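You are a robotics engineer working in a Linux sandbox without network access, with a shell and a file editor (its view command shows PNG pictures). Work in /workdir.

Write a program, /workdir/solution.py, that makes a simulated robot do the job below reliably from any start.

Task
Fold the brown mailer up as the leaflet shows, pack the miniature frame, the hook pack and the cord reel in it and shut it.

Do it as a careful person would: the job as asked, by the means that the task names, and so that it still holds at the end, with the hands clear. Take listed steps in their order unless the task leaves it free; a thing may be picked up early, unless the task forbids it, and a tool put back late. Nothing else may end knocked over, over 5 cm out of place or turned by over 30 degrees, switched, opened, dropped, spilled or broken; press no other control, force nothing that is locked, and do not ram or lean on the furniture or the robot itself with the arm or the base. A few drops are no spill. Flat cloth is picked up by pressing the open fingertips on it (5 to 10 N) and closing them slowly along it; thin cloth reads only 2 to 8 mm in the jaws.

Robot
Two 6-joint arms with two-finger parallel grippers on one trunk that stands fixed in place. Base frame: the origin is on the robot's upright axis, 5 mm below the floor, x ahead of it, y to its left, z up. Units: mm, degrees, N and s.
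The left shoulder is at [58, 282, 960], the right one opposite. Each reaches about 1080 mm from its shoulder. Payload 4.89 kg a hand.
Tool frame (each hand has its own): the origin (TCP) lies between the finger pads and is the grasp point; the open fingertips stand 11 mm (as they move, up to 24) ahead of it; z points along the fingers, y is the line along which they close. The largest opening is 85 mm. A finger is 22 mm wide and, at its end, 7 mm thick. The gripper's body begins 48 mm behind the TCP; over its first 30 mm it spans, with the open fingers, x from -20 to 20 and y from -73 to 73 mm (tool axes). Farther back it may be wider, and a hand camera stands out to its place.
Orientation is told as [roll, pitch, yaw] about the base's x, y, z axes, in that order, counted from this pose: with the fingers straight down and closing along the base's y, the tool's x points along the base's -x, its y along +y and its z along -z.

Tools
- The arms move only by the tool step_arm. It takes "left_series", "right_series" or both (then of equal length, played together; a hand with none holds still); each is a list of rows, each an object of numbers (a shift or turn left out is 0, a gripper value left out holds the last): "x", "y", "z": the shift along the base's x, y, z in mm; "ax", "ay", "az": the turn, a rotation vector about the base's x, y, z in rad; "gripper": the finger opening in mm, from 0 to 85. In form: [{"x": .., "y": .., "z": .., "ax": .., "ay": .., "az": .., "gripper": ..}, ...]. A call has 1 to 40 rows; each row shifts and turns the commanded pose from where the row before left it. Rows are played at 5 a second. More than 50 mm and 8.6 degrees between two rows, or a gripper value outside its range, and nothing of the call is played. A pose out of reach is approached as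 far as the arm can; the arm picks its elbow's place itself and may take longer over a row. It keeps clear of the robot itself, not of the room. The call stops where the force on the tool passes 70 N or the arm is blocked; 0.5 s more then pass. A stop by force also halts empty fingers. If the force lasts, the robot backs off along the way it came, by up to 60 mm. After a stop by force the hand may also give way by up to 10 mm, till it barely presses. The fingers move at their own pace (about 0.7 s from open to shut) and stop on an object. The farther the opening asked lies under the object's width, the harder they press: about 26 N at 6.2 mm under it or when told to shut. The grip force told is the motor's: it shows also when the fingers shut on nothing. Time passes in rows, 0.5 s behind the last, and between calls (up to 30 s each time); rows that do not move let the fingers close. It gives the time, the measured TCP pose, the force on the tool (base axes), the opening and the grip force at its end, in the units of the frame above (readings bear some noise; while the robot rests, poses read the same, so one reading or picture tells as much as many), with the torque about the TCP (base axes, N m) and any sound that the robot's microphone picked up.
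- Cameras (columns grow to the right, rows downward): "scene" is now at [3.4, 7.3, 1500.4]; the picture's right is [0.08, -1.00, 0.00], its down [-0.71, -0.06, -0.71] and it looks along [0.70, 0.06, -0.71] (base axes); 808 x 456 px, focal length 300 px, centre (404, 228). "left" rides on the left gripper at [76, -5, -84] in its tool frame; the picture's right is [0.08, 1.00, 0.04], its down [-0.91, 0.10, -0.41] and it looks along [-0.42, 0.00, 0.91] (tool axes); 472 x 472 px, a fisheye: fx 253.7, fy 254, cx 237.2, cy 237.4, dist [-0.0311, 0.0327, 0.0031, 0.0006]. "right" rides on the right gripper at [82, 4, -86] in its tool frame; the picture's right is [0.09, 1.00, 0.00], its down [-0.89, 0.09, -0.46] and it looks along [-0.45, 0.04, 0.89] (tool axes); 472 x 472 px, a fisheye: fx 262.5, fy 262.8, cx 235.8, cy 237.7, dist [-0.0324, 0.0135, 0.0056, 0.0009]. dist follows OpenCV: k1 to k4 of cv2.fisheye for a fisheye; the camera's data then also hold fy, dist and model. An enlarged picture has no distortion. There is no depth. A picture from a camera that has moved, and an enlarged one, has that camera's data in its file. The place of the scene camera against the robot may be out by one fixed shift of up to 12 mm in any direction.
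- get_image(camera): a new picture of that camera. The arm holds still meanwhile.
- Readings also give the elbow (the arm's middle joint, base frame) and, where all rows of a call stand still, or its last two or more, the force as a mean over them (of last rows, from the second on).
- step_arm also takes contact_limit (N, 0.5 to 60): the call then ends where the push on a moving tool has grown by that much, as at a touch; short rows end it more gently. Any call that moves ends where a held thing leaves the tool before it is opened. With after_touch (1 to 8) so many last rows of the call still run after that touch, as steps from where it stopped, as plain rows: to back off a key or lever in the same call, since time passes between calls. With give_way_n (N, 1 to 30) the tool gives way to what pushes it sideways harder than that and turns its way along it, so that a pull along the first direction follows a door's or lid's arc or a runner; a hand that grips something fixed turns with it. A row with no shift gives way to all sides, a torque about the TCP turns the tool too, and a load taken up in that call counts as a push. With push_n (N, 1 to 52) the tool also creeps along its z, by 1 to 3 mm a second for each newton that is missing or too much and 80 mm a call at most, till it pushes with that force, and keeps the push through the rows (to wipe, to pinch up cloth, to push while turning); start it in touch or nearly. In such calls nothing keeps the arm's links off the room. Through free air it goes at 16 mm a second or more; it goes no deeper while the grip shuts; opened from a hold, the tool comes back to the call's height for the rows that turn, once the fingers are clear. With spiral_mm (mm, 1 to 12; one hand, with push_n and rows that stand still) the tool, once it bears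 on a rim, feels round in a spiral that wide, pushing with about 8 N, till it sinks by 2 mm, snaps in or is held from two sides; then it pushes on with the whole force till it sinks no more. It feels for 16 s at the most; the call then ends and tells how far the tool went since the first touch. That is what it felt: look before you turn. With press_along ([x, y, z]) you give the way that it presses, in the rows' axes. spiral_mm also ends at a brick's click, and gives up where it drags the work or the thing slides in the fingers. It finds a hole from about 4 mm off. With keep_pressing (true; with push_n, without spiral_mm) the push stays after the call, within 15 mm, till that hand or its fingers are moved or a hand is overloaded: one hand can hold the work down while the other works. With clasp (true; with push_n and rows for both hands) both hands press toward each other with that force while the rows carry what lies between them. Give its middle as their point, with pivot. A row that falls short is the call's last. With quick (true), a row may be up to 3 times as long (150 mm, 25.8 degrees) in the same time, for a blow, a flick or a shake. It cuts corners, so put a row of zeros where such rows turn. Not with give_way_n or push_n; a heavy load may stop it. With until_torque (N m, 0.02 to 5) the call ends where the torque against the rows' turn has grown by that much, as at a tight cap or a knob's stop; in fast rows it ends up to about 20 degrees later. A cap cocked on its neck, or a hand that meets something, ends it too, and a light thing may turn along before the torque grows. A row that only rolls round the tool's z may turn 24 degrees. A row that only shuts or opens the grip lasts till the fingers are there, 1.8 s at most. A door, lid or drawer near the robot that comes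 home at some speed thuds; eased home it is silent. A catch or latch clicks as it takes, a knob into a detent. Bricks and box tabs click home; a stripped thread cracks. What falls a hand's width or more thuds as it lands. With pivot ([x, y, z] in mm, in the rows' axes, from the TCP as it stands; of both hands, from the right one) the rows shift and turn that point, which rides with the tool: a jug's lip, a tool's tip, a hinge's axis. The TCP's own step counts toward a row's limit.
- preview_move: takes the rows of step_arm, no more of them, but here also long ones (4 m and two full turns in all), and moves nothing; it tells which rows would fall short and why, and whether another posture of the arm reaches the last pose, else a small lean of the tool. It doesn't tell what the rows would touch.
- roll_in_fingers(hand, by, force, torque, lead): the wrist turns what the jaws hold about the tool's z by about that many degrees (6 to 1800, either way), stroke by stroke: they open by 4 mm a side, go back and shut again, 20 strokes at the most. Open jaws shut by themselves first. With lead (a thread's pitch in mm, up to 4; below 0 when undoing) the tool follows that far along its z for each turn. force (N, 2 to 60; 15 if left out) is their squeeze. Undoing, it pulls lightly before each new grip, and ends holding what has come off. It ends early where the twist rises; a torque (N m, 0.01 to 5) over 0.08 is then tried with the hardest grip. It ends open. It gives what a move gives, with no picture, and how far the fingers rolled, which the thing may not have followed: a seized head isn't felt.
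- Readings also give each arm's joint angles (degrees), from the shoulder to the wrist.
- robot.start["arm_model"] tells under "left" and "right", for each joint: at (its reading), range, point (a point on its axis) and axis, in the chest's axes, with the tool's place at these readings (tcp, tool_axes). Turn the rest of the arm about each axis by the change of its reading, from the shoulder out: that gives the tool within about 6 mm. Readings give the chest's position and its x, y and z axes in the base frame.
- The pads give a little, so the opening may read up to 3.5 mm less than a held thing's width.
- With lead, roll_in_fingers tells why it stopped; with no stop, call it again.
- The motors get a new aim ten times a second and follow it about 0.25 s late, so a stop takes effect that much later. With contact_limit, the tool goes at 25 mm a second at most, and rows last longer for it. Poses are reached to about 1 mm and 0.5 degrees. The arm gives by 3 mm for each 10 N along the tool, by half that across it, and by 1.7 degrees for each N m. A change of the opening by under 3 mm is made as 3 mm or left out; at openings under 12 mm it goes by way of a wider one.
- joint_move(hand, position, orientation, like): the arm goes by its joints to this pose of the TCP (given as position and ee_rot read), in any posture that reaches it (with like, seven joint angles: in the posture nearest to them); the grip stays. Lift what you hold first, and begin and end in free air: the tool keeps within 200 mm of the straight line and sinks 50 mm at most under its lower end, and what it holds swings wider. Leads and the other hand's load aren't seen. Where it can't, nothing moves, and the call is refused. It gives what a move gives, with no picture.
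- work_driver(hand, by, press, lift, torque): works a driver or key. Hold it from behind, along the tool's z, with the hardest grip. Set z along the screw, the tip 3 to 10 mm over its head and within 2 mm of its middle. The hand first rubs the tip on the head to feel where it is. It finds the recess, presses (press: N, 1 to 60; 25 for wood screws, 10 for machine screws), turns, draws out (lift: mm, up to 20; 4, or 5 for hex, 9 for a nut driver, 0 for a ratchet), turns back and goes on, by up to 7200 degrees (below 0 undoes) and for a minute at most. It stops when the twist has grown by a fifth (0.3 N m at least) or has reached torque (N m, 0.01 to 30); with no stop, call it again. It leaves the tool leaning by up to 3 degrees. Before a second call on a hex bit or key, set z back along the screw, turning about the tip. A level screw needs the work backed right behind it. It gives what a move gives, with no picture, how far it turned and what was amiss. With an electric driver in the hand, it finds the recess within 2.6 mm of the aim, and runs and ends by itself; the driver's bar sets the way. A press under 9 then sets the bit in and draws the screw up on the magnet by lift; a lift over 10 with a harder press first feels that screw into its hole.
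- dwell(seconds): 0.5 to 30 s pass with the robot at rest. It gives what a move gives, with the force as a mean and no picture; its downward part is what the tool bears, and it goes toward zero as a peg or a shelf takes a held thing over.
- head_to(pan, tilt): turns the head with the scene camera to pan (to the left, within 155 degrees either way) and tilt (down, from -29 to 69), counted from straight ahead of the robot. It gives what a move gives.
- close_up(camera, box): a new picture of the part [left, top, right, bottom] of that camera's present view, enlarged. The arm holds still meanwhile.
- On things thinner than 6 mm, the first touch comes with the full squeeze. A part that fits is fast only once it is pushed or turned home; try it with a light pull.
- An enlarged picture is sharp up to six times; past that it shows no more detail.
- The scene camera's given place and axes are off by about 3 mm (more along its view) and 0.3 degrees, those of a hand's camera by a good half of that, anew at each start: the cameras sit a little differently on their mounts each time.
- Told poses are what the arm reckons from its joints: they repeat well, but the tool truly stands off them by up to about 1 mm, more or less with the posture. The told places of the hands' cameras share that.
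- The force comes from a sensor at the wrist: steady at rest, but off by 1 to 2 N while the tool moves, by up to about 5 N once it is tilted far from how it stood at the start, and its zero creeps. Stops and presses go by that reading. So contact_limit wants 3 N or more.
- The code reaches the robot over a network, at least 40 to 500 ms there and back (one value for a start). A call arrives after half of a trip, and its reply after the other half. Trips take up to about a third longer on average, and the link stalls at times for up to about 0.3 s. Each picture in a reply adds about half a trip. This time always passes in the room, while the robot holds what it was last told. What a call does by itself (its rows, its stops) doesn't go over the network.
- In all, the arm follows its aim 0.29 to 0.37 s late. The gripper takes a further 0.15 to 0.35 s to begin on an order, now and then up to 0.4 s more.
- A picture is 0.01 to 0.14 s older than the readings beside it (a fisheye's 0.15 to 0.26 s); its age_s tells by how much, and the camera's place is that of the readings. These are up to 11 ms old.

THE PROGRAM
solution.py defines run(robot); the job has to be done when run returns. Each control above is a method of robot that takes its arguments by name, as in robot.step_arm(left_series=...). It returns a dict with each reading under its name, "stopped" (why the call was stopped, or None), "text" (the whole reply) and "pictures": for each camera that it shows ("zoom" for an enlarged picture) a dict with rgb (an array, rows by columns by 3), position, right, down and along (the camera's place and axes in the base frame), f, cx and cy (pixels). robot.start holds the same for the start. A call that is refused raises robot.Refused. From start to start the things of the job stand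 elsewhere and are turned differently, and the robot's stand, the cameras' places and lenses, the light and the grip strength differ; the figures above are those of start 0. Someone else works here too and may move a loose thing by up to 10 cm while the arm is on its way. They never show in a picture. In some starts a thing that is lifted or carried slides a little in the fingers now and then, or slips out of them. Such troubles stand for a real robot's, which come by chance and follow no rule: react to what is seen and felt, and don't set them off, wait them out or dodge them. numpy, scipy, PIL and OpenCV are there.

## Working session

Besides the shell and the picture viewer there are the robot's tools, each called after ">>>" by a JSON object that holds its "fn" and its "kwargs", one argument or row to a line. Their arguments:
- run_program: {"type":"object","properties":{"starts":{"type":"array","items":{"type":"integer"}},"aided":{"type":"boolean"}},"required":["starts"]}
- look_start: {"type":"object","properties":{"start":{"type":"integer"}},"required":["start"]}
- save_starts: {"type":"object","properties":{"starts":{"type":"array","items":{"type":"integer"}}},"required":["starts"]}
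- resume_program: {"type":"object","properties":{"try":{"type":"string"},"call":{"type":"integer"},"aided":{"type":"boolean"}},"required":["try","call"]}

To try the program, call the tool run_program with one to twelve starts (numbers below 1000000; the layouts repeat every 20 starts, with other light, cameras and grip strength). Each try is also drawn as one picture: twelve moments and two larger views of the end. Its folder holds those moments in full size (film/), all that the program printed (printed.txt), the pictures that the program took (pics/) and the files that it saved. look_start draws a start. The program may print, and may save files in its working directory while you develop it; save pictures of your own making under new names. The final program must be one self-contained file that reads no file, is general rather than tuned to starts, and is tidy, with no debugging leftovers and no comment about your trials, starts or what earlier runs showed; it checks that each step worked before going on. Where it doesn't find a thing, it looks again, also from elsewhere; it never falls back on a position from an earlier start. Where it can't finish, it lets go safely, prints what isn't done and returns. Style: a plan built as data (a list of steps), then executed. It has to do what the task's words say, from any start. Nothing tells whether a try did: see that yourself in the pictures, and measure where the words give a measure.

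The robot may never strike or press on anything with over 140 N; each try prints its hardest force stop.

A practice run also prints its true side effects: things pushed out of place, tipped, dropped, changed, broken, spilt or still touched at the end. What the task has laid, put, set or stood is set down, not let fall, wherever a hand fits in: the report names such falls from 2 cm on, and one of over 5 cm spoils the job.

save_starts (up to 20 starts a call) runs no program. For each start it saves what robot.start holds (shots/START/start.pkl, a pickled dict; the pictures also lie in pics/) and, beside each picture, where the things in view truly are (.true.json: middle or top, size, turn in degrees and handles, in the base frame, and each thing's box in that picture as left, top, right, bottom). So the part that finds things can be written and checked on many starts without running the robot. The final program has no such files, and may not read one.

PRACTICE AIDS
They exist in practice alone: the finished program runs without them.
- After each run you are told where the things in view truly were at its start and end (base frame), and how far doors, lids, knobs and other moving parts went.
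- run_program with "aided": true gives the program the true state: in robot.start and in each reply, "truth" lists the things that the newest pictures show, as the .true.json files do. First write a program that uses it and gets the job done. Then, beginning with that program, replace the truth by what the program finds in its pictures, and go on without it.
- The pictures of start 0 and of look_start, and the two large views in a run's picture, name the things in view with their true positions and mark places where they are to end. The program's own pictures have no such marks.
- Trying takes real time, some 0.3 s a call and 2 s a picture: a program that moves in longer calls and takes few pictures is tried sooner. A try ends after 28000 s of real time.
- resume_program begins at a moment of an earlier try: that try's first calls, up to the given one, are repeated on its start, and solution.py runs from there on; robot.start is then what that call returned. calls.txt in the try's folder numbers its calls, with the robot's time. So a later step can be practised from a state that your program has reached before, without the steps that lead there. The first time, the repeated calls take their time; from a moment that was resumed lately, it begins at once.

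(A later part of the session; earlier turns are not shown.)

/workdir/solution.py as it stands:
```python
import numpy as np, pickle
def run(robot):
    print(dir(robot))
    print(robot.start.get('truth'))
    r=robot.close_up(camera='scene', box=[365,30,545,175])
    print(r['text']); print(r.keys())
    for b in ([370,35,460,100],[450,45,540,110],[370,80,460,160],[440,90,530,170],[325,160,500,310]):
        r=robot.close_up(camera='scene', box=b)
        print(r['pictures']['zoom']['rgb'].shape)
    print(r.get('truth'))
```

View /workdir/dev/leaf.png

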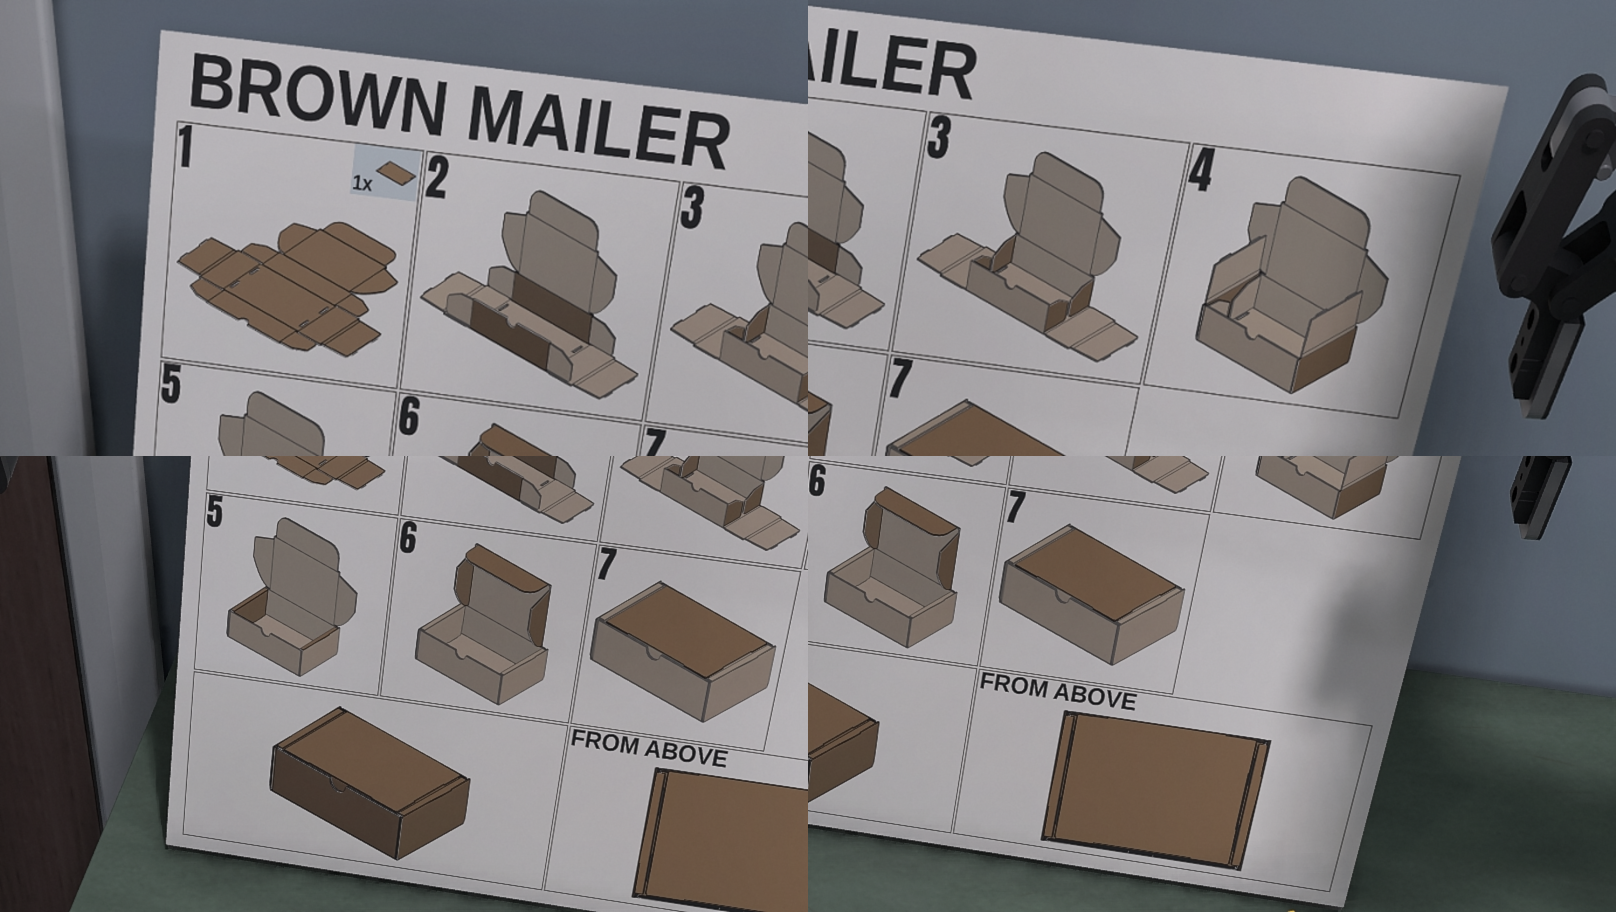

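View /workdir/runs/002_start16/pics/006_zoom.png

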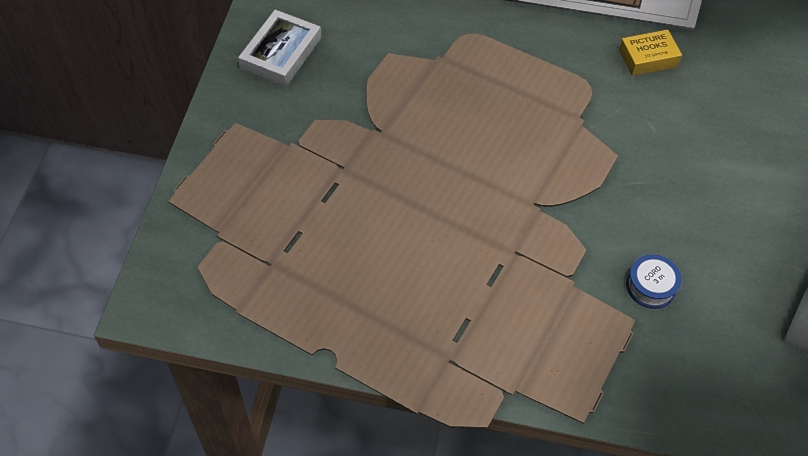

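View /workdir/runs/002_start16/film.png

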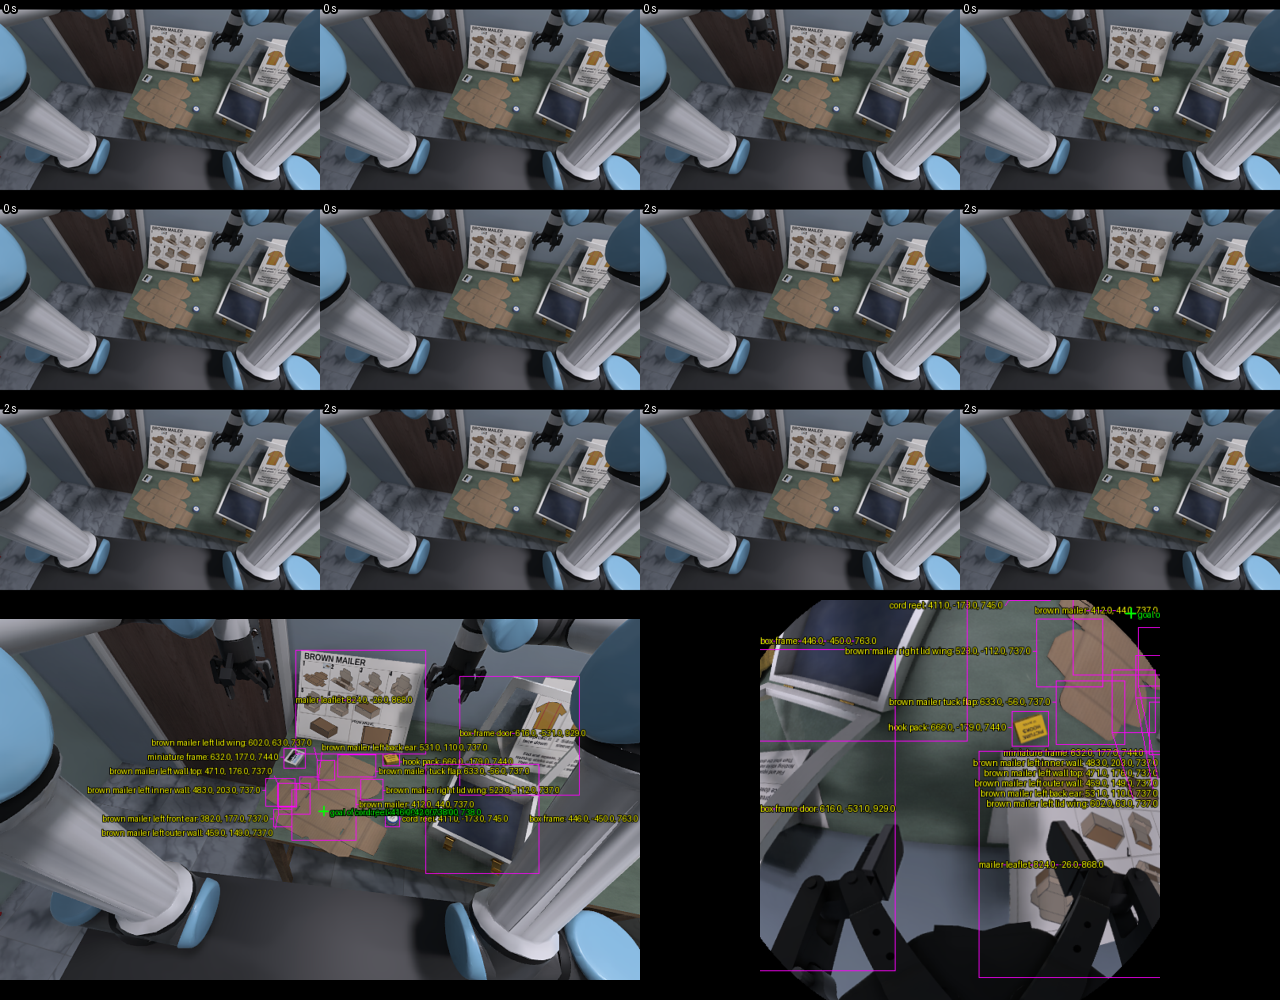

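```bash
cd /workdir && cat > dev/geom.py <<'EOF'
import json,glob,pickle,numpy as np,collections
acc=collections.defaultdict(list)
for s in range(20):
    T={}
    for f in glob.glob(f'shots/{s}/pics/*.true.json'):
        for t in json.load(open(f))['things']: T[t['name']]=t
    m=T['brown mailer']; a=np.radians(m['yaw']); R=np.array([[np.cos(a),-np.sin(a),0],[np.sin(a),np.cos(a),0],[0,0,1]]); c=np.array(m['centre'])
    for n,t in T.items():
        if n.startswith('brown mailer ') and 'pivot' in t:
            h=t.get('handles',[t['centre']])[0]
            acc[n].append(np.r_[R.T@(t['pivot']-c),R.T@(t['centre']-c),R.T@(h-c),R.T@t['axis']])
    print(s,m['yaw'],[(n[:9],np.round(R.T@(t['centre']-c))[:2].tolist(), t['yaw']-m['yaw']) for n,t in T.items() if 'centre' in t and 'yaw' in t and n!='brown mailer'])
for n,v in sorted(acc.items()): print(n,len(v),np.round(np.mean(v,0),1))
EOF
python3 dev/geom.py
python3 - <<'EOF'
import json,numpy as np,cv2
p=json.load(open('/workdir/runs/002_start16/pics/006_zoom.json'))
im=cv2.imread('/workdir/runs/002_start16/pics/006_zoom.png')
a=np.radians(-114.2); c=np.array([412,44,738.])
S=3
us=np.arange(-230,230,1/S); vs=np.arange(290,-130,-1/S)
U,V=np.meshgrid(us,vs)
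P=c+np.stack([U*np.cos(a)-V*np.sin(a),U*np.sin(a)+V*np.cos(a),0*U],-1)-p['position']
z=P@p['along']; x=p['f']*(P@p['right'])/z+p['cx']; y=p['f']*(P@p['down'])/z+p['cy']
o=cv2.remap(im,x.astype('f4'),y.astype('f4'),cv2.INTER_CUBIC)
o=cv2.convertScaleAbs(o,alpha=1.5)
cv2.imwrite('/workdir/dev/ortho.png',o)
EOF
```

```text
0 -53.0 [('miniature', [-265.0, 155.0], 225.0), ('hook pack', [129.0, 294.0], 150.0), ('cord reel', [-14.0, 289.0], -22.0), ('mailer le', [-160.0, 396.0], 14.0)]
1 -55.0 [('miniature', [-169.0, 148.0], 122.0), ('hook pack', [269.0, 128.0], 159.0), ('cord reel', [210.0, 190.0], 26.0), ('mailer le', [-50.0, 387.0], 17.0)]
2 -65.0 [('miniature', [-166.0, 169.0], -25.0), ('hook pack', [216.0, 345.0], -86.0), ('cord reel', [256.0, 38.0], 194.0), ('mailer le', [-80.0, 392.0], 22.0)]
3 -58.0 [('miniature', [-198.0, 227.0], 7.0), ('hook pack', [135.0, 236.0], -61.0), ('cord reel', [215.0, 130.0], 198.0)]
4 -40.0 [('miniature', [-167.0, 169.0], 63.0), ('hook pack', [327.0, 166.0], -20.0), ('cord reel', [272.0, 79.0], 188.0), ('box frame', [433.0, -62.0], 33.0)]
5 -36.0 [('miniature', [-200.0, 167.0], 54.0), ('hook pack', [-123.0, 243.0], -121.0), ('cord reel', [162.0, 192.0], 117.0), ('mailer le', [13.0, 382.0], -7.0)]
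6 -55.0 [('miniature', [-175.0, 152.0], 133.0), ('hook pack', [187.0, 197.0], -45.0), ('cord reel', [249.0, 149.0], -3.0), ('box frame', [490.0, 144.0], 28.0), ('mailer le', [5.0, 421.0], 2.0)]
7 -23.0 [('miniature', [-116.0, 258.0], 189.0), ('hook pack', [278.0, 177.0], 101.0), ('cord reel', [217.0, 95.0], 159.0), ('mailer le', [154.0, 401.0], -23.0), ('box frame', [359.0, -62.0], -23.0)]
8 -60.0 [('miniature', [-175.0, 176.0], 35.0), ('hook pack', [209.0, 109.0], 51.0), ('cord reel', [179.0, 191.0], 183.0)]
9 -40.0 [('miniature', [-156.0, 273.0], 58.0), ('hook pack', [227.0, 138.0], -68.0), ('cord reel', [298.0, 239.0], 15.0), ('mailer le', [71.0, 405.0], -11.0)]
10 -128.0 [('miniature', [-249.0, 110.0], 9.0), ('hook pack', [5.0, 307.0], 182.0), ('cord reel', [122.0, 296.0], 272.0), ('box frame', [316.0, 261.0], 16.0)]
11 -12.0 [('miniature', [227.0, 84.0], -113.0), ('hook pack', [-98.0, 311.0], -133.0), ('cord reel', [291.0, 157.0], -36.0), ('mailer le', [130.0, 392.0], -23.0)]
12 -47.0 [('miniature', [-195.0, 254.0], 130.0), ('hook pack', [122.0, 292.0], 6.0), ('cord reel', [172.0, 223.0], 195.0), ('mailer le', [-19.0, 465.0], -1.0)]
13 -107.0 [('miniature', [-201.0, 162.0], 87.0), ('hook pack', [192.0, 274.0], 100.0), ('cord reel', [138.0, 212.0], -7.0), ('box frame', [399.0, 164.0], -32.0)]
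14 -71.0 [('miniature', [-217.0, 144.0], -63.0), ('hook pack', [172.0, 261.0], 185.0), ('cord reel', [191.0, 162.0], -93.0), ('box frame', [382.0, 148.0], 26.0)]
15 -47.0 [('miniature', [-231.0, 244.0], 92.0), ('hook pack', [192.0, 83.0], 85.0), ('cord reel', [151.0, 250.0], 152.0)]
16 -114.0 [('miniature', [-211.0, 147.0], 274.0), ('hook pack', [100.0, 323.0], 44.0), ('cord reel', [199.0, 87.0], 72.0), ('mailer le', [-104.0, 405.0], 18.0), ('box frame', [437.0, 232.0], -1.0)]
17 -15.0 [('miniature', [-132.0, 265.0], -117.0), ('hook pack', [269.0, 88.0], 91.0), ('cord reel', [210.0, 83.0], 52.0), ('mailer le', [157.0, 328.0], -28.0)]
18 -82.0 [('miniature', [-162.0, 136.0], 28.0), ('hook pack', [112.0, 316.0], 81.0), ('cord reel', [167.0, 226.0], -14.0)]
19 -30.0 [('miniature', [-118.0, 286.0], -117.0), ('hook pack', [208.0, 150.0], 115.0), ('cord reel', [263.0, 61.0], -136.0), ('mailer le', [124.0, 396.0], -19.0)]
brown mailer back wall 10 [ 0.1 56.4  0.   0.1 83.1  0.   0.1 83.1  0.   1.  -0.   0. ]
brown mailer front wall 7 [  0.2 -56.4   0.    0.1 -82.6   0.    0.1 -82.6   0.   -1.   -0.    0. ]
brown mailer left back ear 17 [ -84.8   83.6    0.  -109.6   81.5    0.  -129.5   77.6    0.    -0.
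    1.     0. ]
brown mailer left front ear 7 [ -84.8  -83.9    0.  -109.6  -81.6    0.  -129.5  -77.8    0.     0.
    1.     0. ]
brown mailer left inner wall 12 [-1.480e+02  1.000e-01  0.000e+00 -1.741e+02 -1.000e-01  0.000e+00
 -1.923e+02  1.000e-01  0.000e+00  0.000e+00  1.000e+00  0.000e+00]
brown mailer left lid wing 15 [ -77.1  162.7    0.   -96.3  165.5    0.  -113.1  177.8    0.    -0.
    1.     0. ]
brown mailer left outer wall 11 [-8.820e+01 -1.000e-01  0.000e+00 -1.148e+02 -1.000e-01  0.000e+00
 -1.148e+02 -1.000e-01  0.000e+00  0.000e+00  1.000e+00  0.000e+00]
brown mailer left wall top 13 [-141.2   -0.     0.  -144.7   -0.     0.  -144.7   -0.     0.     0.
    1.     0. ]
brown mailer lid 11 [ 0.000e+00  1.095e+02  0.000e+00  1.000e-01  1.646e+02  0.000e+00
  1.000e-01  1.646e+02  0.000e+00  1.000e+00 -0.000e+00  0.000e+00]
brown mailer right back ear 4 [ 85.   84.1   0.  109.8  81.8   0.  129.8  78.2   0.    0.   -1.    0. ]
brown mailer right front ear 14 [ 85.2 -83.8   0.  109.7 -81.7   0.  129.4 -77.7   0.    0.   -1.    0. ]
brown mailer right inner wall 12 [ 1.482e+02  1.000e-01  0.000e+00  1.745e+02  3.000e-01  0.000e+00
  1.925e+02  0.000e+00  0.000e+00  0.000e+00 -1.000e+00  0.000e+00]
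brown mailer right lid wing 6 [ 76.9 163.1   0.   96.2 165.8   0.  113.  178.2   0.    0.   -1.    0. ]
brown mailer right outer wall 11 [ 8.840e+01  1.000e-01  0.000e+00  1.152e+02  0.000e+00  0.000e+00
  1.152e+02  0.000e+00  0.000e+00  0.000e+00 -1.000e+00  0.000e+00]
brown mailer right wall top 13 [141.4  -0.    0.  145.    0.    0.  145.    0.    0.   -0.   -1.    0. ]
brown mailer tuck flap 12 [ 1.000e-01  2.190e+02  0.000e+00  3.000e-01  2.421e+02  0.000e+00
  3.000e-01  2.573e+02  0.000e+00  1.000e+00 -0.000e+00  0.000e+00]
```

View /workdir/dev/ortho.png

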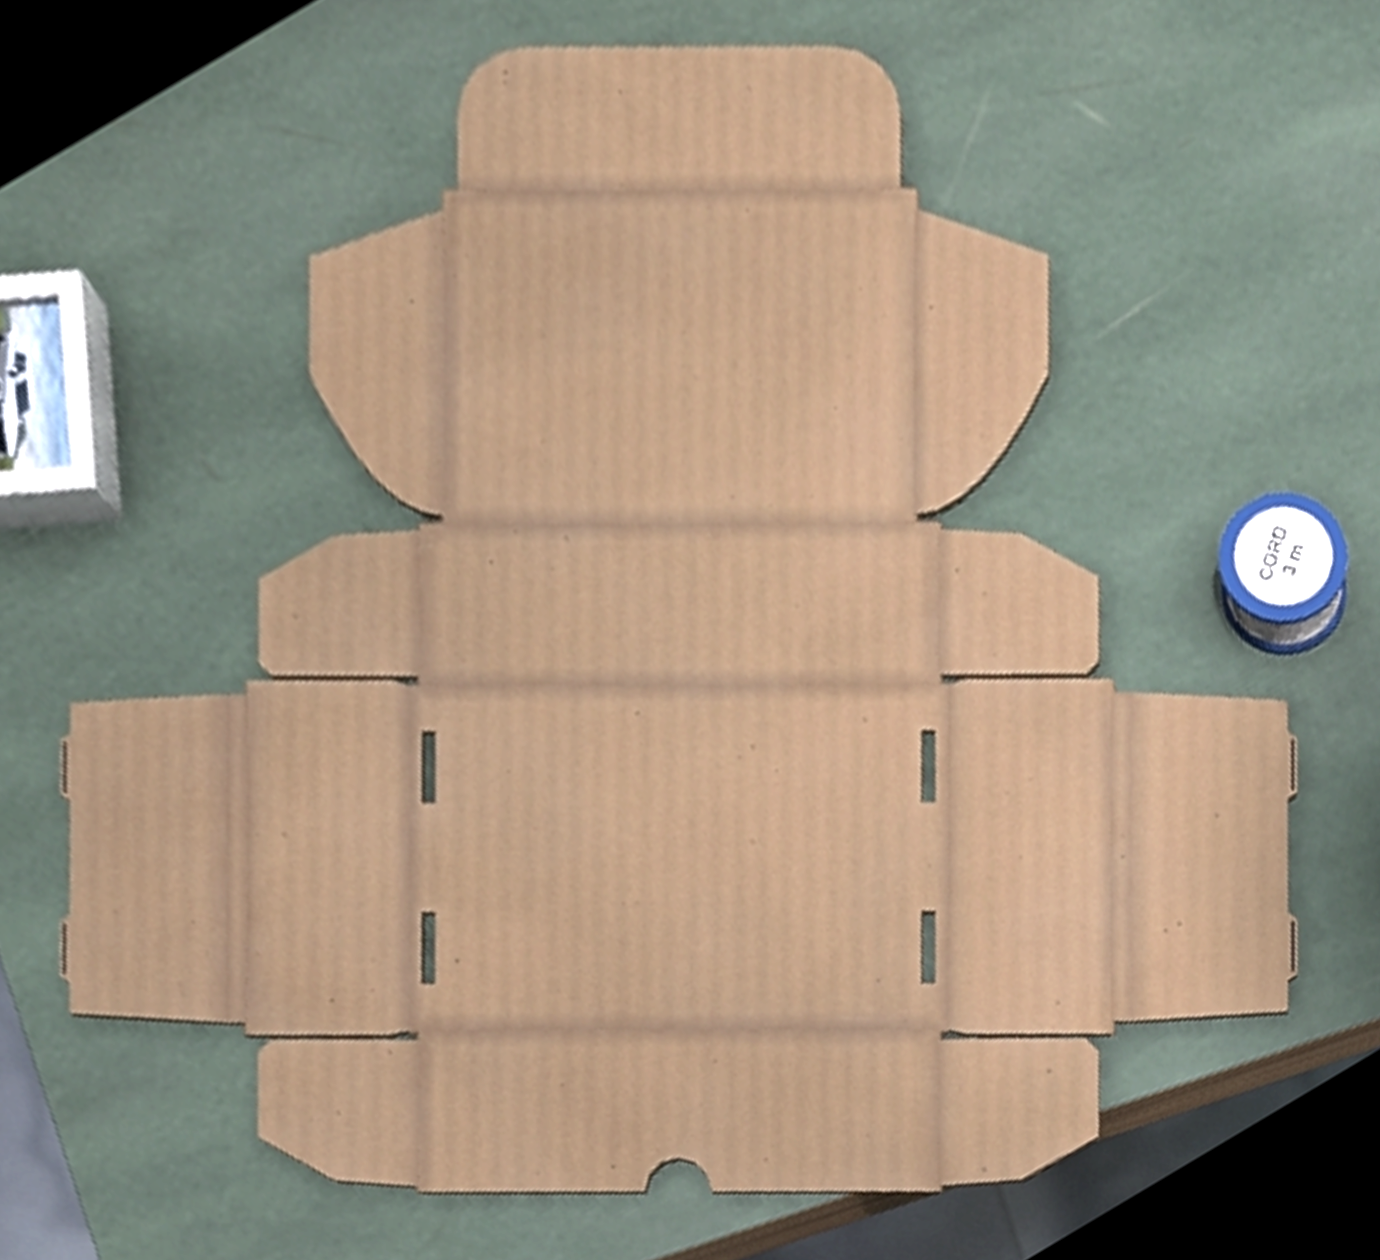

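```bash
cd /workdir && cat > dev/xlib.py <<'EOF'
import numpy as np, pickle, cv2, time
from scipy.spatial.transform import Rotation as Rot
R0=np.diag([-1.,1,-1])
HANDS=('left','right')
LOG=open('log.txt','w')
def log(*a):
    print(*a,file=LOG); LOG.flush()
def rz(d): return Rot.from_euler('z',d,degrees=True).as_matrix()
def tip_len(w): return 11+np.sqrt(57.5**2-(w/2-5.5)**2)-44.0
def ori(cam,lean=0,toward=0):
    """camera azimuth (tool x), lean of the body from the vertical toward an azimuth"""
    ax=np.array([-np.sin(np.radians(toward)),np.cos(np.radians(toward)),0])
    return Rot.from_rotvec(ax*np.radians(lean)).as_matrix()@rz(cam-180)@R0
SHORT={'front wall':'F','back wall':'B','lid':'lid','tuck flap':'tuck','left front ear':'eLF','right front ear':'eRF','left back ear':'eLB','right back ear':'eRB','left outer wall':'oL','right outer wall':'oR','left wall top':'tL','right wall top':'tR','left inner wall':'iL','right inner wall':'iR','left lid wing':'wL','right lid wing':'wR'}
class X:
    def __init__(s,robot,frame=None):
        s.r=robot; s.last=dict(robot.start); s.cmd={}; s.grip={}; s.n=0
        if 'left_position' not in s.last: s.last.update(robot.dwell(seconds=0.5))
        for h in HANDS: s.sync(h); s.grip[h]=s.last[h+'_width'] if s.last[h+'_width']>1.5 else 0
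        s.truth={t['name']:t for t in robot.start.get('truth') or []}
        if frame is None: s.true_frame()
        else: s.o=np.array(frame[:3],float); s.R=rz(frame[3])
    def true_frame(s):
        m=s.truth['brown mailer']; s.o=np.array(m['centre'],float); s.o[2]=m['foot_top_z'][0]; s.R=rz(m['yaw'])
    def meas(s,h):
        return np.array(s.last[h+'_position'],float),Rot.from_euler('xyz',s.last[h+'_ee_rot'],degrees=True).as_matrix()@R0
    def sync(s,h): s.cmd[h]=s.meas(h)
    def tip(s,h,cmd=False):
        p,R=s.cmd[h] if cmd else s.meas(h)
        return s.R.T@(p+R[:,2]*tip_len(s.grip[h] if cmd else s.last[h+'_width'])-s.o)
    def force(s,h): return s.R.T@np.array(s.last[h+'_contact_force'])
    def note(s,r,tag=''):
        s.last.update(r); s.n+=1
        t={t['name']:t for t in r.get('truth') or []}; s.truth.update(t)
        ang=' '.join(f"{v}={t['brown mailer '+k]['now']:.0f}" for k,v in SHORT.items() if 'brown mailer '+k in t)
        m=t.get('brown mailer')
        ms=f"box {np.round(s.R.T@(m['centre']-s.o))} {m['yaw']} {m['tilt']}" if m else ''
        f=lambda v:' '.join(f'{a:.1f}' for a in v)
        extra=[l for l in r['text'].split('\n') if not l.startswith(('left_','right_','time_s','chest','head pan')) and 'times; it' not in l]
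        log(f"[{s.r._n}] {tag} L({f(s.tip('left'))}|{f(s.force('left'))}|{s.last['left_width']}) R({f(s.tip('right'))}|{f(s.force('right'))}|{s.last['right_width']}) {ang} {ms} {extra or ''}")
        return r
    def target(s,h,tip,R,g):
        Rb=s.R@R
        return s.o+s.R@np.array(tip,float)-Rb[:,2]*tip_len(g),Rb
    def go(s,tag='',step=45,turn=8,hold=0,**kw):
        paths={h:kw.pop(h) for h in HANDS if h in kw}
        paths={h:(v if isinstance(v,list) else [v]) for h,v in paths.items()}
        n=max(len(v) for v in paths.values())
        rows={h:[] for h in paths}; cur={h:s.cmd[h] for h in paths}
        for i in range(n):
            tg={}; k=1
            for h,v in paths.items():
                w=v[min(i,len(v)-1)]; g=w[2] if len(w)>2 else s.grip[h]
                p,R=s.target(h,w[0],w[1],g); rv=Rot.from_matrix(R@cur[h][1].T).as_rotvec()
                tg[h]=(p-cur[h][0],rv,g); cur[h]=(p,R)
                k=max(k,int(np.ceil(np.linalg.norm(tg[h][0])/step)),int(np.ceil(np.degrees(np.linalg.norm(rv))/turn)))
            for h,(d,rv,g) in tg.items():
                for j in range(k):
                    row=dict(zip(('x','y','z','ax','ay','az'),map(float,np.r_[d,rv]/k)))
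                    if g!=s.grip[h]: row['gripper']=float(g); s.grip[h]=g
                    rows[h].append(row)
        for h in rows: rows[h]+=[{'x':0.}]*hold
        N=len(next(iter(rows.values())))
        for a in range(0,N,40):
            r=s.r.step_arm(**{h+'_series':v[a:a+40] for h,v in rows.items()},**kw)
            s.note(r,tag)
            if r['stopped']: 
                for h in paths: s.sync(h)
                return r
        s.cmd.update(cur)
        if 'push_n' in kw or 'give_way_n' in kw:
            for h in paths: s.sync(h)
        return r
    def snap(s,name,c=(0,40,30),half=200):
        cam=s.r.start.get('scene') or getattr(s,'cam',None)
        if cam is None: cam=s.cam=s.r.get_image(camera='scene')['pictures']['scene']
        P=s.o+s.R@np.array(c,float)-cam['position']; z=P@cam['along']
        x=cam['f']*(P@cam['right'])/z+cam['cx']; y=cam['f']*(P@cam['down'])/z+cam['cy']; d=cam['f']*half/z
        r=s.r.close_up(camera='scene',box=[int(x-d),int(y-d*.7),int(x+d),int(y+d*.7)])
        cv2.imwrite(name+'.png',r['pictures']['zoom']['rgb'][:,:,::-1]); s.note(r,'snap '+name)
    def hand_pic(s,h,name):
        r=s.r.get_image(camera=h); cv2.imwrite(name+'.png',r['pictures'][h]['rgb'][:,:,::-1]); s.note(r,'pic '+name)
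EOF
cat > dev/e1.py <<'EOF'
def run(robot):
    x=X(robot)
    H=ori(-90,25,180); W=ori(-90,0,0)
    t0=time.time()
    r=x.go('over',left=((-50,10,150),H,0),right=((50,-125,150),W,0))
    log(r['text'],list(r.get('pictures',{})),time.time()-t0)
    x.go('down',left=((-50,10,12),H),right=((50,-90,12),W))
    x.go('touchL',left=((-50,10,-10),H),contact_limit=4,step=2)
    x.go('still',left=(x.tip('left',True),H),hold=3)
    x.go('touchR',right=((50,-90,-10),W),contact_limit=4,step=2)
    x.go('still',right=(x.tip('right',True),W),hold=3)
    p=x.tip('right',True)
    for d in (0.5,1,1.5,2,3): x.go('up',right=(p+[0,0,d],W),hold=2)
    p=x.tip('left',True)
    for d in (1,2,3): x.go('press',left=(p-[0,0,d],H),hold=2)
    x.snap('a')
    x.hand_pic('right','b')
    log(time.time()-t0)
EOF
cat dev/xlib.py dev/e1.py > solution.py
```

```text
(no output)
```

>>> {"fn": "run_program", "kwargs": {
  "starts": [2],
  "aided": true
}}

```text
start 2: the program ran to its end; ended at 22 s after 17 calls; force stops 0; side effects: mailer is still touched; picture: runs/003_start2/film.png
truly, at the start (base frame, mm): brown mailer middle [530.0, 49.0, 751.0], turned -65.0 degrees; miniature frame middle [613.0, 271.0, 757.0], turned -90.0 degrees; brown mailer inside top [534.0, 51.0, 752.0], turned -65.0 degrees; hook pack middle [934.0, -1.0, 758.0], turned -151.0 degrees; cord reel middle [673.0, -167.0, 758.0], turned 129.0 degrees; light switch rocker middle [902.0, 379.0, 1202.0], turned to 7.0 degrees (shut -7.0, open 7.0); brown mailer right inner wall middle [605.0, -109.0, 751.0], turned to 0.0 degrees (shut 90.0, open 0.0); brown mailer right wall top middle [592.0, -82.0, 751.0], turned to 0.0 degrees (shut 90.0, open 0.0); mailer leaflet middle [852.0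, 287.0, 882.0], turned -43.0 degrees; brown mailer right outer wall middle [579.0, -55.0, 751.0], turned to -0.0 degrees (shut 90.0, open 0.0); brown mailer right back ear middle [651.0, -16.0, 751.0], turned to 0.0 degrees (shut 90.0, open 0.0); brown mailer right front ear middle [503.0, -85.0, 751.0], turned to -0.0 degrees (shut 90.0, open 0.0); brown mailer left lid wing middle [639.0, 206.0, 751.0], turned to 0.0 degrees (shut 90.0, open 0.0); brown mailer right lid wing middle [721.0, 32.0, 751.0], turned to 0.0 degrees (shut 90.0, open 0.0); brown mailer left back ear middle [557.0, 183.0, 751.0], turned to 0.0 degrees (shut 90.0, open 0.0); door lever middle [626.0, 685.0, 1030.0], turned to -0.0 degrees (shut 0.0, open 40.0)
truly, at the end (base frame, mm): brown mailer middle [530.0, 49.0, 751.0], turned -65.0 degrees; miniature frame middle [613.0, 271.0, 757.0], turned -90.0 degrees; brown mailer inside top [534.0, 51.0, 752.0], turned -65.0 degrees; hook pack middle [934.0, -1.0, 758.0], turned -151.0 degrees; cord reel middle [673.0, -167.0, 758.0], turned 129.0 degrees; brown mailer front wall middle [455.0, 14.0, 751.0], turned to 0.0 degrees (shut 90.0, open 0.0); brown mailer left outer wall middle [481.0, 153.0, 751.0], turned to 0.0 degrees (shut 90.0, open 0.0); brown mailer right front ear middle [503.0, -85.0, 751.0], turned to 0.0 degrees (shut 90.0, open 0.0); brown mailer left wall top middle [469.0, 180.0, 751.0], turned to 0.0 degrees (shut 90.0, open 0.0); brown mailer left back ear middle [557.0, 183.0, 751.0], turned to 0.0 degrees (shut 90.0, open 0.0); brown mailer back wall middle [606.0, 84.0, 751.0], turned to -0.0 degrees (shut 90.0, open 0.0); brown mailer left front ear middle [410.0, 113.0, 751.0], turned to 0.0 degrees (shut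 90.0, open 0.0); brown mailer right outer wall middle [579.0, -55.0, 751.0], turned to -0.0 degrees (shut 90.0, open 0.0); brown mailer left inner wall middle [456.0, 206.0, 751.0], turned to 0.0 degrees (shut 90.0, open 0.0); brown mailer right wall top middle [592.0, -82.0, 751.0], turned to -0.0 degrees (shut 90.0, open 0.0); brown mailer right inner wall middle [605.0, -109.0, 751.0], turned to 0.0 degrees (shut 90.0, open 0.0)
truly, parts that move: light switch rocker turns from -7 (shut) to 7 (open) degrees: 7 at the start, 7 to 7 on the way, 7 at the end; brown mailer right inner wall turns from 90 (shut) to 0 (open) degrees: 0 at the start, 0 to 0 on the way, 0 at the end; brown mailer right wall top turns from 90 (shut) to 0 (open) degrees: 0 at the start, 0 to 0 on the way, -0 at the end; brown mailer right outer wall turns from 90 (shut) to 0 (open) degrees: -0 at the start, -0 to -0 on the way, -0 at the end; brown mailer right back ear turns from 90 (shut) to 0 (open) degrees: 0 at the start, 0 to 0 on the way, 0 at the end; brown mailer right front ear turns from 90 (shut) to 0 (open) degrees: -0 at the start, -0 to -0 on the way, 0 at the end; brown mailer left lid wing turns from 90 (shut) to 0 (open) degrees: 0 at the start, 0 to 0 on the way, 0 at the end; brown mailer right lid wing turns from 90 (shut) to 0 (open) degrees: 0 at the start, 0 to 0 on the way, 0 at the end
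```

```bash
cd /workdir; d=$(ls -d runs/* | tail -1); ls $d $d/pics; cat $d/log.txt
```

```text
runs/003_start2:
a.png
b.png
calls.txt
film
film.png
log.txt
pics
printed.txt
solution.py

runs/003_start2/pics:
000_left.json
000_left.png
000_right.json
000_right.png
000_scene.json
000_scene.png
019_scene.json
019_scene.png
020_zoom.json
020_zoom.png
021_right.json
021_right.png
[2] over L(-50.0 9.1 150.3|0.9 -0.1 0.7|0.0) R(50.0 -124.6 149.8|-0.5 -0.4 -0.6|0.0) F=0 B=-0 eLF=-0 eRF=-0 eLB=0 oL=-0 oR=-0 tL=0 tR=0 iL=0 wL=0 box [0. 0. 2.] -65.0 0 ["left joints allow a turn about the tool's z of: [210.0, -130.0]", "right joints allow a turn about the tool's z of: [170.0, -180.0]"]
time_s: 2.1
left_position: [512.8, 107.5, 921.3]
left_ee_rot: [-25.0, 0.1, 24.8]
left_contact_force: [0.3, -0.9, 0.7]
left_torque: [0.14, 0.09, 0.0]
left_width: 0.0
left_finger_force: 34.2
left_joint angles: [11.4, 8.3, 0.0, 124.4, 148.0, 70.1, 38.9]
left_elbow: [118.9, 400.9, 1381.0]
right_position: [438.1, -48.9, 923.0]
right_ee_rot: [-0.3, -0.1, 25.0]
right_contact_force: [-0.6, 0.3, -0.6]
right_torque: [0.0, -0.1, 0.02]
right_width: 0.0
right_finger_force: 34.0
right_joint angles: [30.0, 11.2, 0.0, 111.5, 122.8, 90.3, 5.0]
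right_elbow: [128.0, -373.0, 1377.0]
left joints allow a turn about the tool's z of: [210.0, -130.0]
right joints allow a turn about the tool's z of: [170.0, -180.0]
chest position: [0.0, 0.0, 960.0]
chest axes: [[1.0, 0.0, 0.0], [0.0, 1.0, 0.0], [0.0, 0.0, 1.0]]
head pan, tilt: [6.1, 48.5] [] 1.1532881259918213
[3] down L(-50.1 9.8 12.2|0.9 -0.2 1.2|0.0) R(49.9 -90.3 12.3|0.3 -0.5 -0.6|0.0) F=0 B=-0 eLF=-0 eRF=-0 eLB=0 oL=-0 oR=-0 tL=0 tR=0 iL=0 iR=0 box [0. 0. 2.] -65.0 0 ["left joints allow a turn about the tool's z of: [210.0, -130.0]", "right joints allow a turn about the tool's z of: [170.0, -180.0]"]
[4] touchL L(-50.4 9.5 4.7|1.6 -0.5 2.0|0.0) R(49.9 -90.2 12.3|0.1 -0.5 -0.4|0.0) F=0 B=-0 eLF=0 eRF=-0 eLB=0 oL=0 oR=0 tL=-0 tR=-0 iL=-0 iR=-0 box [0. 0. 2.] -65.0 0 ["left joints allow a turn about the tool's z of: [210.0, -130.0]", "stopped in row 7 (left hand): the force on the tool changed by as much as was asked; the commanded pose now lies on the row's line, as far along as the tool got"]
[5] still L(-50.4 9.7 4.8|1.0 -0.7 1.2|0.0) R(49.9 -90.3 12.3|0.3 -0.7 0.2|0.0) F=0 B=-0 eLF=-0 eRF=-0 eLB=0 oL=0 oR=-0 tL=-0 tR=-0 iL=-0 iR=-0 box [0. 0. 2.] -65.0 0 ["left joints allow a turn about the tool's z of: [210.0, -130.0]"]
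[6] touchR L(-50.5 9.6 4.8|0.9 -0.7 1.2|0.0) R(49.7 -89.9 2.4|-0.4 0.5 0.6|0.0) F=-0 B=-0 eLF=0 eRF=0 eLB=0 oL=-0 oR=0 tL=-0 tR=-0 iL=-0 iR=0 box [0. 0. 2.] -65.0 0 ["right joints allow a turn about the tool's z of: [170.0, -180.0]", "stopped in row 7 (right hand): the force on the tool changed by as much as was asked; the commanded pose now lies on the row's line, as far along as the tool got"]
[7] still L(-50.4 9.7 4.8|0.8 -0.9 1.2|0.0) R(49.7 -89.9 2.4|-0.1 0.5 0.0|0.0) F=-0 B=-0 eLF=0 eRF=0 eLB=0 oL=-0 oR=0 tL=-0 tR=-0 iL=0 iR=-0 box [0. 0. 2.] -65.0 0 ["right joints allow a turn about the tool's z of: [170.0, -180.0]"]
[8] up L(-50.4 9.7 4.8|0.9 -0.5 1.2|0.0) R(49.7 -89.9 2.4|-0.4 0.4 0.2|0.0) F=-0 B=-0 eLF=0 eRF=0 eLB=0 oL=-0 oR=0 tL=0 tR=-0 iL=0 iR=-0 box [0. 0. 2.] -65.0 0 ["right joints allow a turn about the tool's z of: [170.0, -180.0]"]
[9] up L(-50.4 9.7 4.8|0.9 -0.6 1.0|0.0) R(49.8 -90.0 3.5|-0.3 -0.2 0.1|0.0) F=-0 B=-0 eLF=0 eRF=0 eLB=0 oL=-0 oR=0 tL=0 tR=-0 iL=0 iR=-0 box [0. 0. 2.] -65.0 0 ["right joints allow a turn about the tool's z of: [170.0, -180.0]"]
[10] up L(-50.4 9.7 4.8|0.9 -0.6 1.2|0.0) R(49.8 -90.0 3.5|-0.4 0.1 0.0|0.0) F=-0 B=-0 eLF=0 eRF=0 eLB=0 oL=-0 oR=0 tL=0 tR=-0 iL=0 iR=-0 box [0. 0. 2.] -65.0 0 ["right joints allow a turn about the tool's z of: [170.0, -180.0]"]
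[11] up L(-50.4 9.7 4.8|0.9 -0.6 1.2|0.0) R(49.8 -90.0 4.5|0.0 -0.1 0.5|0.0) F=-0 B=-0 eLF=0 eRF=0 eLB=0 oL=-0 oR=0 tL=0 tR=-0 iL=0 iR=-0 box [0. 0. 2.] -65.0 0 ["right joints allow a turn about the tool's z of: [170.0, -180.0]"]
[12] up L(-50.4 9.7 4.8|0.9 -0.6 1.3|0.0) R(49.8 -90.0 5.3|0.1 -0.3 0.0|0.0) F=-0 B=-0 eLF=0 eRF=0 eLB=0 oL=-0 oR=0 tL=0 tR=-0 iL=0 iR=-0 box [0. 0. 2.] -65.0 0 ["right joints allow a turn about the tool's z of: [170.0, -180.0]"]
[13] press L(-50.4 9.7 4.6|1.2 -0.7 3.4|0.0) R(49.8 -90.0 5.3|0.2 -0.1 -0.1|0.0) F=-0 B=-0 eLF=-0 eRF=0 eLB=0 oL=-0 oR=0 tL=0 tR=-0 iL=0 iR=-0 box [0. 0. 2.] -65.0 0 ["left joints allow a turn about the tool's z of: [210.0, -130.0]"]
[14] press L(-50.4 9.6 4.3|1.0 -0.8 5.8|0.0) R(49.7 -90.1 5.3|-0.1 -0.2 0.2|0.0) F=0 B=-0 eLF=0 eRF=0 eLB=0 oL=0 oR=-0 tL=0 tR=-0 iL=0 iR=-0 box [0. 0. 2.] -65.0 0 ["left joints allow a turn about the tool's z of: [210.0, -130.0]"]
[15] press L(-50.4 9.6 4.2|1.0 -1.1 6.3|0.0) R(49.8 -90.1 5.4|-0.2 -0.1 0.1|0.0) F=0 B=-0 eLF=0 eRF=0 eLB=0 oL=0 oR=-0 tL=0 tR=-0 iL=0 iR=0 box [0. 0. 2.] -65.0 0 ["left joints allow a turn about the tool's z of: [210.0, -130.0]"]
[17] snap a L(-50.4 9.6 4.2|1.0 -1.1 6.3|0.0) R(49.8 -90.1 5.4|-0.2 -0.1 0.1|0.0) F=0 B=-0 eLF=0 eRF=0 eLB=0 oL=0 oR=-0 tL=0 tR=-0 iL=0 iR=0 box [0. 0. 2.] -65.0 0 
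[18] pic b L(-50.4 9.6 4.2|1.0 -1.1 6.3|0.0) R(49.8 -90.1 5.4|-0.2 -0.1 0.1|0.0) F=0 B=-0 eLF=0 eRF=0 eLB=0 oL=0 oR=-0 tL=0 tR=-0 iL=0 iR=0 box [0. 0. 2.] -65.0 0 ['taken']
27.392786502838135
```

```bash
cd /workdir && cat > dev/m.py <<'EOF'
#!/usr/bin/env python3
"""montage: m.py [-c cols] [-s scale] files... -> dev/m.png (names relative to the last run allowed)"""
import sys,glob,os,cv2,numpy as np
a=sys.argv[1:]; cols=2; sc=1.0
while a and a[0] in('-c','-s'):
    if a[0]=='-c': cols=int(a[1])
    else: sc=float(a[1])
    a=a[2:]
last=sorted(glob.glob('/workdir/runs/*'))[-1]
fs=[]
for f in a: fs+=sorted(glob.glob(f)) or sorted(glob.glob(last+'/'+f+'.png'))
ims=[]
for f in fs:
    im=cv2.resize(cv2.imread(f),None,fx=sc,fy=sc,interpolation=cv2.INTER_AREA)
    im=(255*(im/255.)**0.75).astype('u1')
    cv2.putText(im,(os.path.basename(os.path.dirname(f))[-9:]+'/' if len(set(map(os.path.dirname,fs)))>1 else '')+os.path.basename(f)[:-4],(3,14),0,0.5,(0,255,255),1); ims.append(im)
h=max(i.shape[0] for i in ims); w=max(i.shape[1] for i in ims); cols=min(cols,len(ims))
W=np.zeros((h*((len(ims)+cols-1)//cols),w*cols,3),'u1')
for k,i in enumerate(ims): W[k//cols*h:k//cols*h+i.shape[0],k%cols*w:k%cols*w+i.shape[1]]=i
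cv2.imwrite('/workdir/dev/m.png',W)
EOF
chmod +x dev/m.py; dev/m.py a b
```

```text
(no output)
```

View /workdir/dev/m.png

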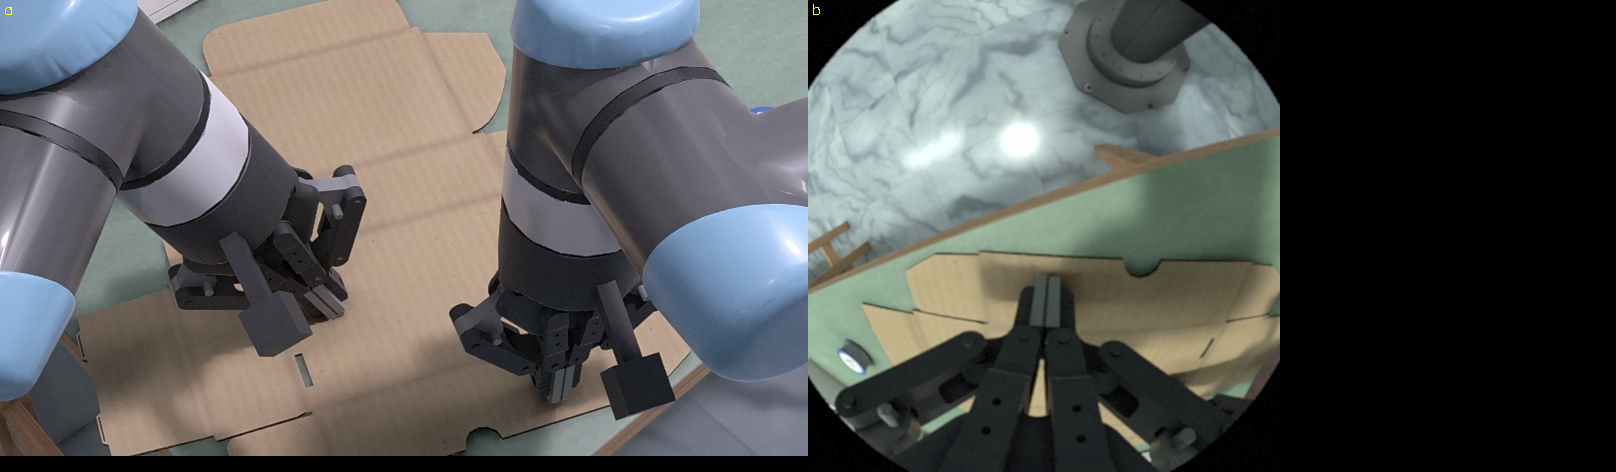

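```bash
cd /workdir && python3 - <<'EOF'
s=open('dev/xlib.py').read()
s=s.replace("('left_','right_','time_s','chest','head pan')","('left_','right_','time_s','chest','head pan','left joints','right joints','taken')")
s=s.replace("extra=[l for l","extra=[l[:90] for l")
open('dev/xlib.py','w').write(s)
EOF
cat > dev/e1.py <<'EOF'
def run(robot):
    x=X(robot,[530,49,749,-65])
    H=ori(-90,25,180); W=ori(-90,0,0)
    x.go('over',left=((-50,10,0),H,0),right=((50,-128,6),W,0))
    x.go('touchR',right=((50,-128,-10),W),contact_limit=4,step=2)
    z=x.tip('right')[2]
    x.go('up',right=((50,-128,z+1.1),W),hold=2)
    x.go('edge',right=((50,-112,z+1.1),W),contact_limit=4,step=1.5)
    p=x.tip('right'); L=54
    c=p+[0,L,0]
    def arc(a,r): return c+[0,-r*np.cos(np.radians(a)),r*np.sin(np.radians(a))]
    x.go('pre',right=(arc(0,L-1.2),W),hold=2)
    for a in (5,10,20,30,45): x.go(f'arc{a}',right=(arc(a,L-1.2-a*0.05),W),hold=2,step=3)
    x.snap('a')
    for v in (-95,-85,-75,-68): x.go(f'push{v}',right=((50,v,35),W),hold=3,step=5)
    x.go('back',right=((50,-125,35),W),hold=3,step=8)
    x.note(robot.dwell(seconds=10),'dwell')
    for v in (-68,-60,-50): x.go(f'push{v}',right=((50,v,35),W),hold=3,step=5)
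    x.go('back',right=((50,-125,35),W),hold=3,step=8)
    for v in (-50,-40): x.go(f'push{v}',right=((50,v,30),W),hold=3,step=5)
    x.snap('b')
    x.go('back',right=((50,-125,35),W),hold=3,step=8)
    x.note(robot.dwell(seconds=10),'dwell')
    x.note(robot.dwell(seconds=30),'dwell')
    x.snap('c')
EOF
cat dev/xlib.py dev/e1.py > solution.py
```

```text
(no output)
```

>>> {"fn": "resume_program", "kwargs": {
  "try": "003_start2",
  "call": 11,
  "aided": true
}}

```text
start 2: the program ran to its end; ended at 117 s after 29 calls; force stops 0; side effects: mailer is still touched; picture: runs/004_start2/film.png
truly, at the start (base frame, mm): brown mailer middle [530.0, 49.0, 751.0], turned -65.0 degrees; miniature frame middle [613.0, 271.0, 757.0], turned -90.0 degrees; brown mailer inside top [534.0, 51.0, 752.0], turned -65.0 degrees; hook pack middle [934.0, -1.0, 758.0], turned -151.0 degrees; cord reel middle [673.0, -167.0, 758.0], turned 129.0 degrees; light switch rocker middle [902.0, 379.0, 1202.0], turned to 7.0 degrees (shut -7.0, open 7.0); brown mailer right inner wall middle [605.0, -109.0, 751.0], turned to 0.0 degrees (shut 90.0, open 0.0); brown mailer right wall top middle [592.0, -82.0, 751.0], turned to 0.0 degrees (shut 90.0, open 0.0); mailer leaflet middle [852.0, 287.0, 882.0], turned -43.0 degrees; brown mailer right outer wall middle [579.0, -55.0, 751.0], turned to -0.0 degrees (shut 90.0, open 0.0); brown mailer right back ear middle [651.0, -16.0, 751.0], turned to 0.0 degrees (shut 90.0, open 0.0); brown mailer right front ear middle [503.0, -85.0, 751.0], turned to -0.0 degrees (shut 90.0, open 0.0); brown mailer left lid wing middle [639.0, 206.0, 751.0], turned to 0.0 degrees (shut 90.0, open 0.0); brown mailer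 right lid wing middle [721.0, 32.0, 751.0], turned to 0.0 degrees (shut 90.0, open 0.0); brown mailer left back ear middle [557.0, 183.0, 751.0], turned to 0.0 degrees (shut 90.0, open 0.0); door lever middle [626.0, 685.0, 1030.0], turned to -0.0 degrees (shut 0.0, open 40.0)
truly, at the end (base frame, mm): brown mailer middle [535.0, 52.0, 751.0], turned -63.0 degrees; miniature frame middle [611.0, 275.0, 757.0], turned -88.0 degrees; brown mailer inside top [538.0, 53.0, 752.0], turned -63.0 degrees; hook pack middle [934.0, -1.0, 758.0], turned -151.0 degrees; cord reel middle [673.0, -167.0, 758.0], turned 129.0 degrees; brown mailer left outer wall middle [483.0, 154.0, 751.0], turned to -0.0 degrees (shut 90.0, open 0.0); brown mailer left wall top middle [469.0, 181.0, 751.0], turned to -0.0 degrees (shut 90.0, open 0.0); brown mailer front wall middle [461.0, 14.0, 751.0], turned to -0.0 degrees (shut 90.0, open 0.0); brown mailer left back ear middle [558.0, 186.0, 751.0], turned to 0.0 degrees (shut 90.0, open 0.0); brown mailer back wall middle [609.0, 89.0, 751.0], turned to -0.0 degrees (shut 90.0, open 0.0); brown mailer right front ear middle [512.0, -83.0, 751.0], turned to 0.0 degrees (shut 90.0, open 0.0); brown mailer left front ear middle [412.0, 112.0, 751.0], turned to 0.0 degrees (shut 90.0, open 0.0); brown mailer left inner wall middle [456.0, 207.0, 751.0], turned to 0.0 degrees (shut 90.0, open 0.0); brown mailer right outer wall middle [587.0, -51.0, 751.0], turned to -0.0 degrees (shut 90.0, open 0.0); brown mailer left lid wing middle [639.0, 212.0, 751.0], turned to 0.0 degrees (shut 90.0, open 0.0); brown mailer lid middle [682.0, 126.0, 751.0], turned to 0.0 degrees (shut 90.0, open 0.0)
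truly, parts that move: light switch rocker turns from -7 (shut) to 7 (open) degrees: 7 at the start, 7 to 7 on the way, 7 at the end; brown mailer right inner wall turns from 90 (shut) to 0 (open) degrees: 0 at the start, 0 to 0 on the way, 0 at the end; brown mailer right wall top turns from 90 (shut) to 0 (open) degrees: 0 at the start, 0 to 0 on the way, -0 at the end; brown mailer right outer wall turns from 90 (shut) to 0 (open) degrees: -0 at the start, -0 to -0 on the way, -0 at the end; brown mailer right back ear turns from 90 (shut) to 0 (open) degrees: 0 at the start, 0 to 0 on the way, 0 at the end; brown mailer right front ear turns from 90 (shut) to 0 (open) degrees: -0 at the start, -0 to -0 on the way, 0 at the end; brown mailer left lid wing turns from 90 (shut) to 0 (open) degrees: 0 at the start, 0 to 0 on the way, 0 at the end; brown mailer right lid wing turns from 90 (shut) to 0 (open) degrees: 0 at the start, 0 to 0 on the way, 0 at the end
```

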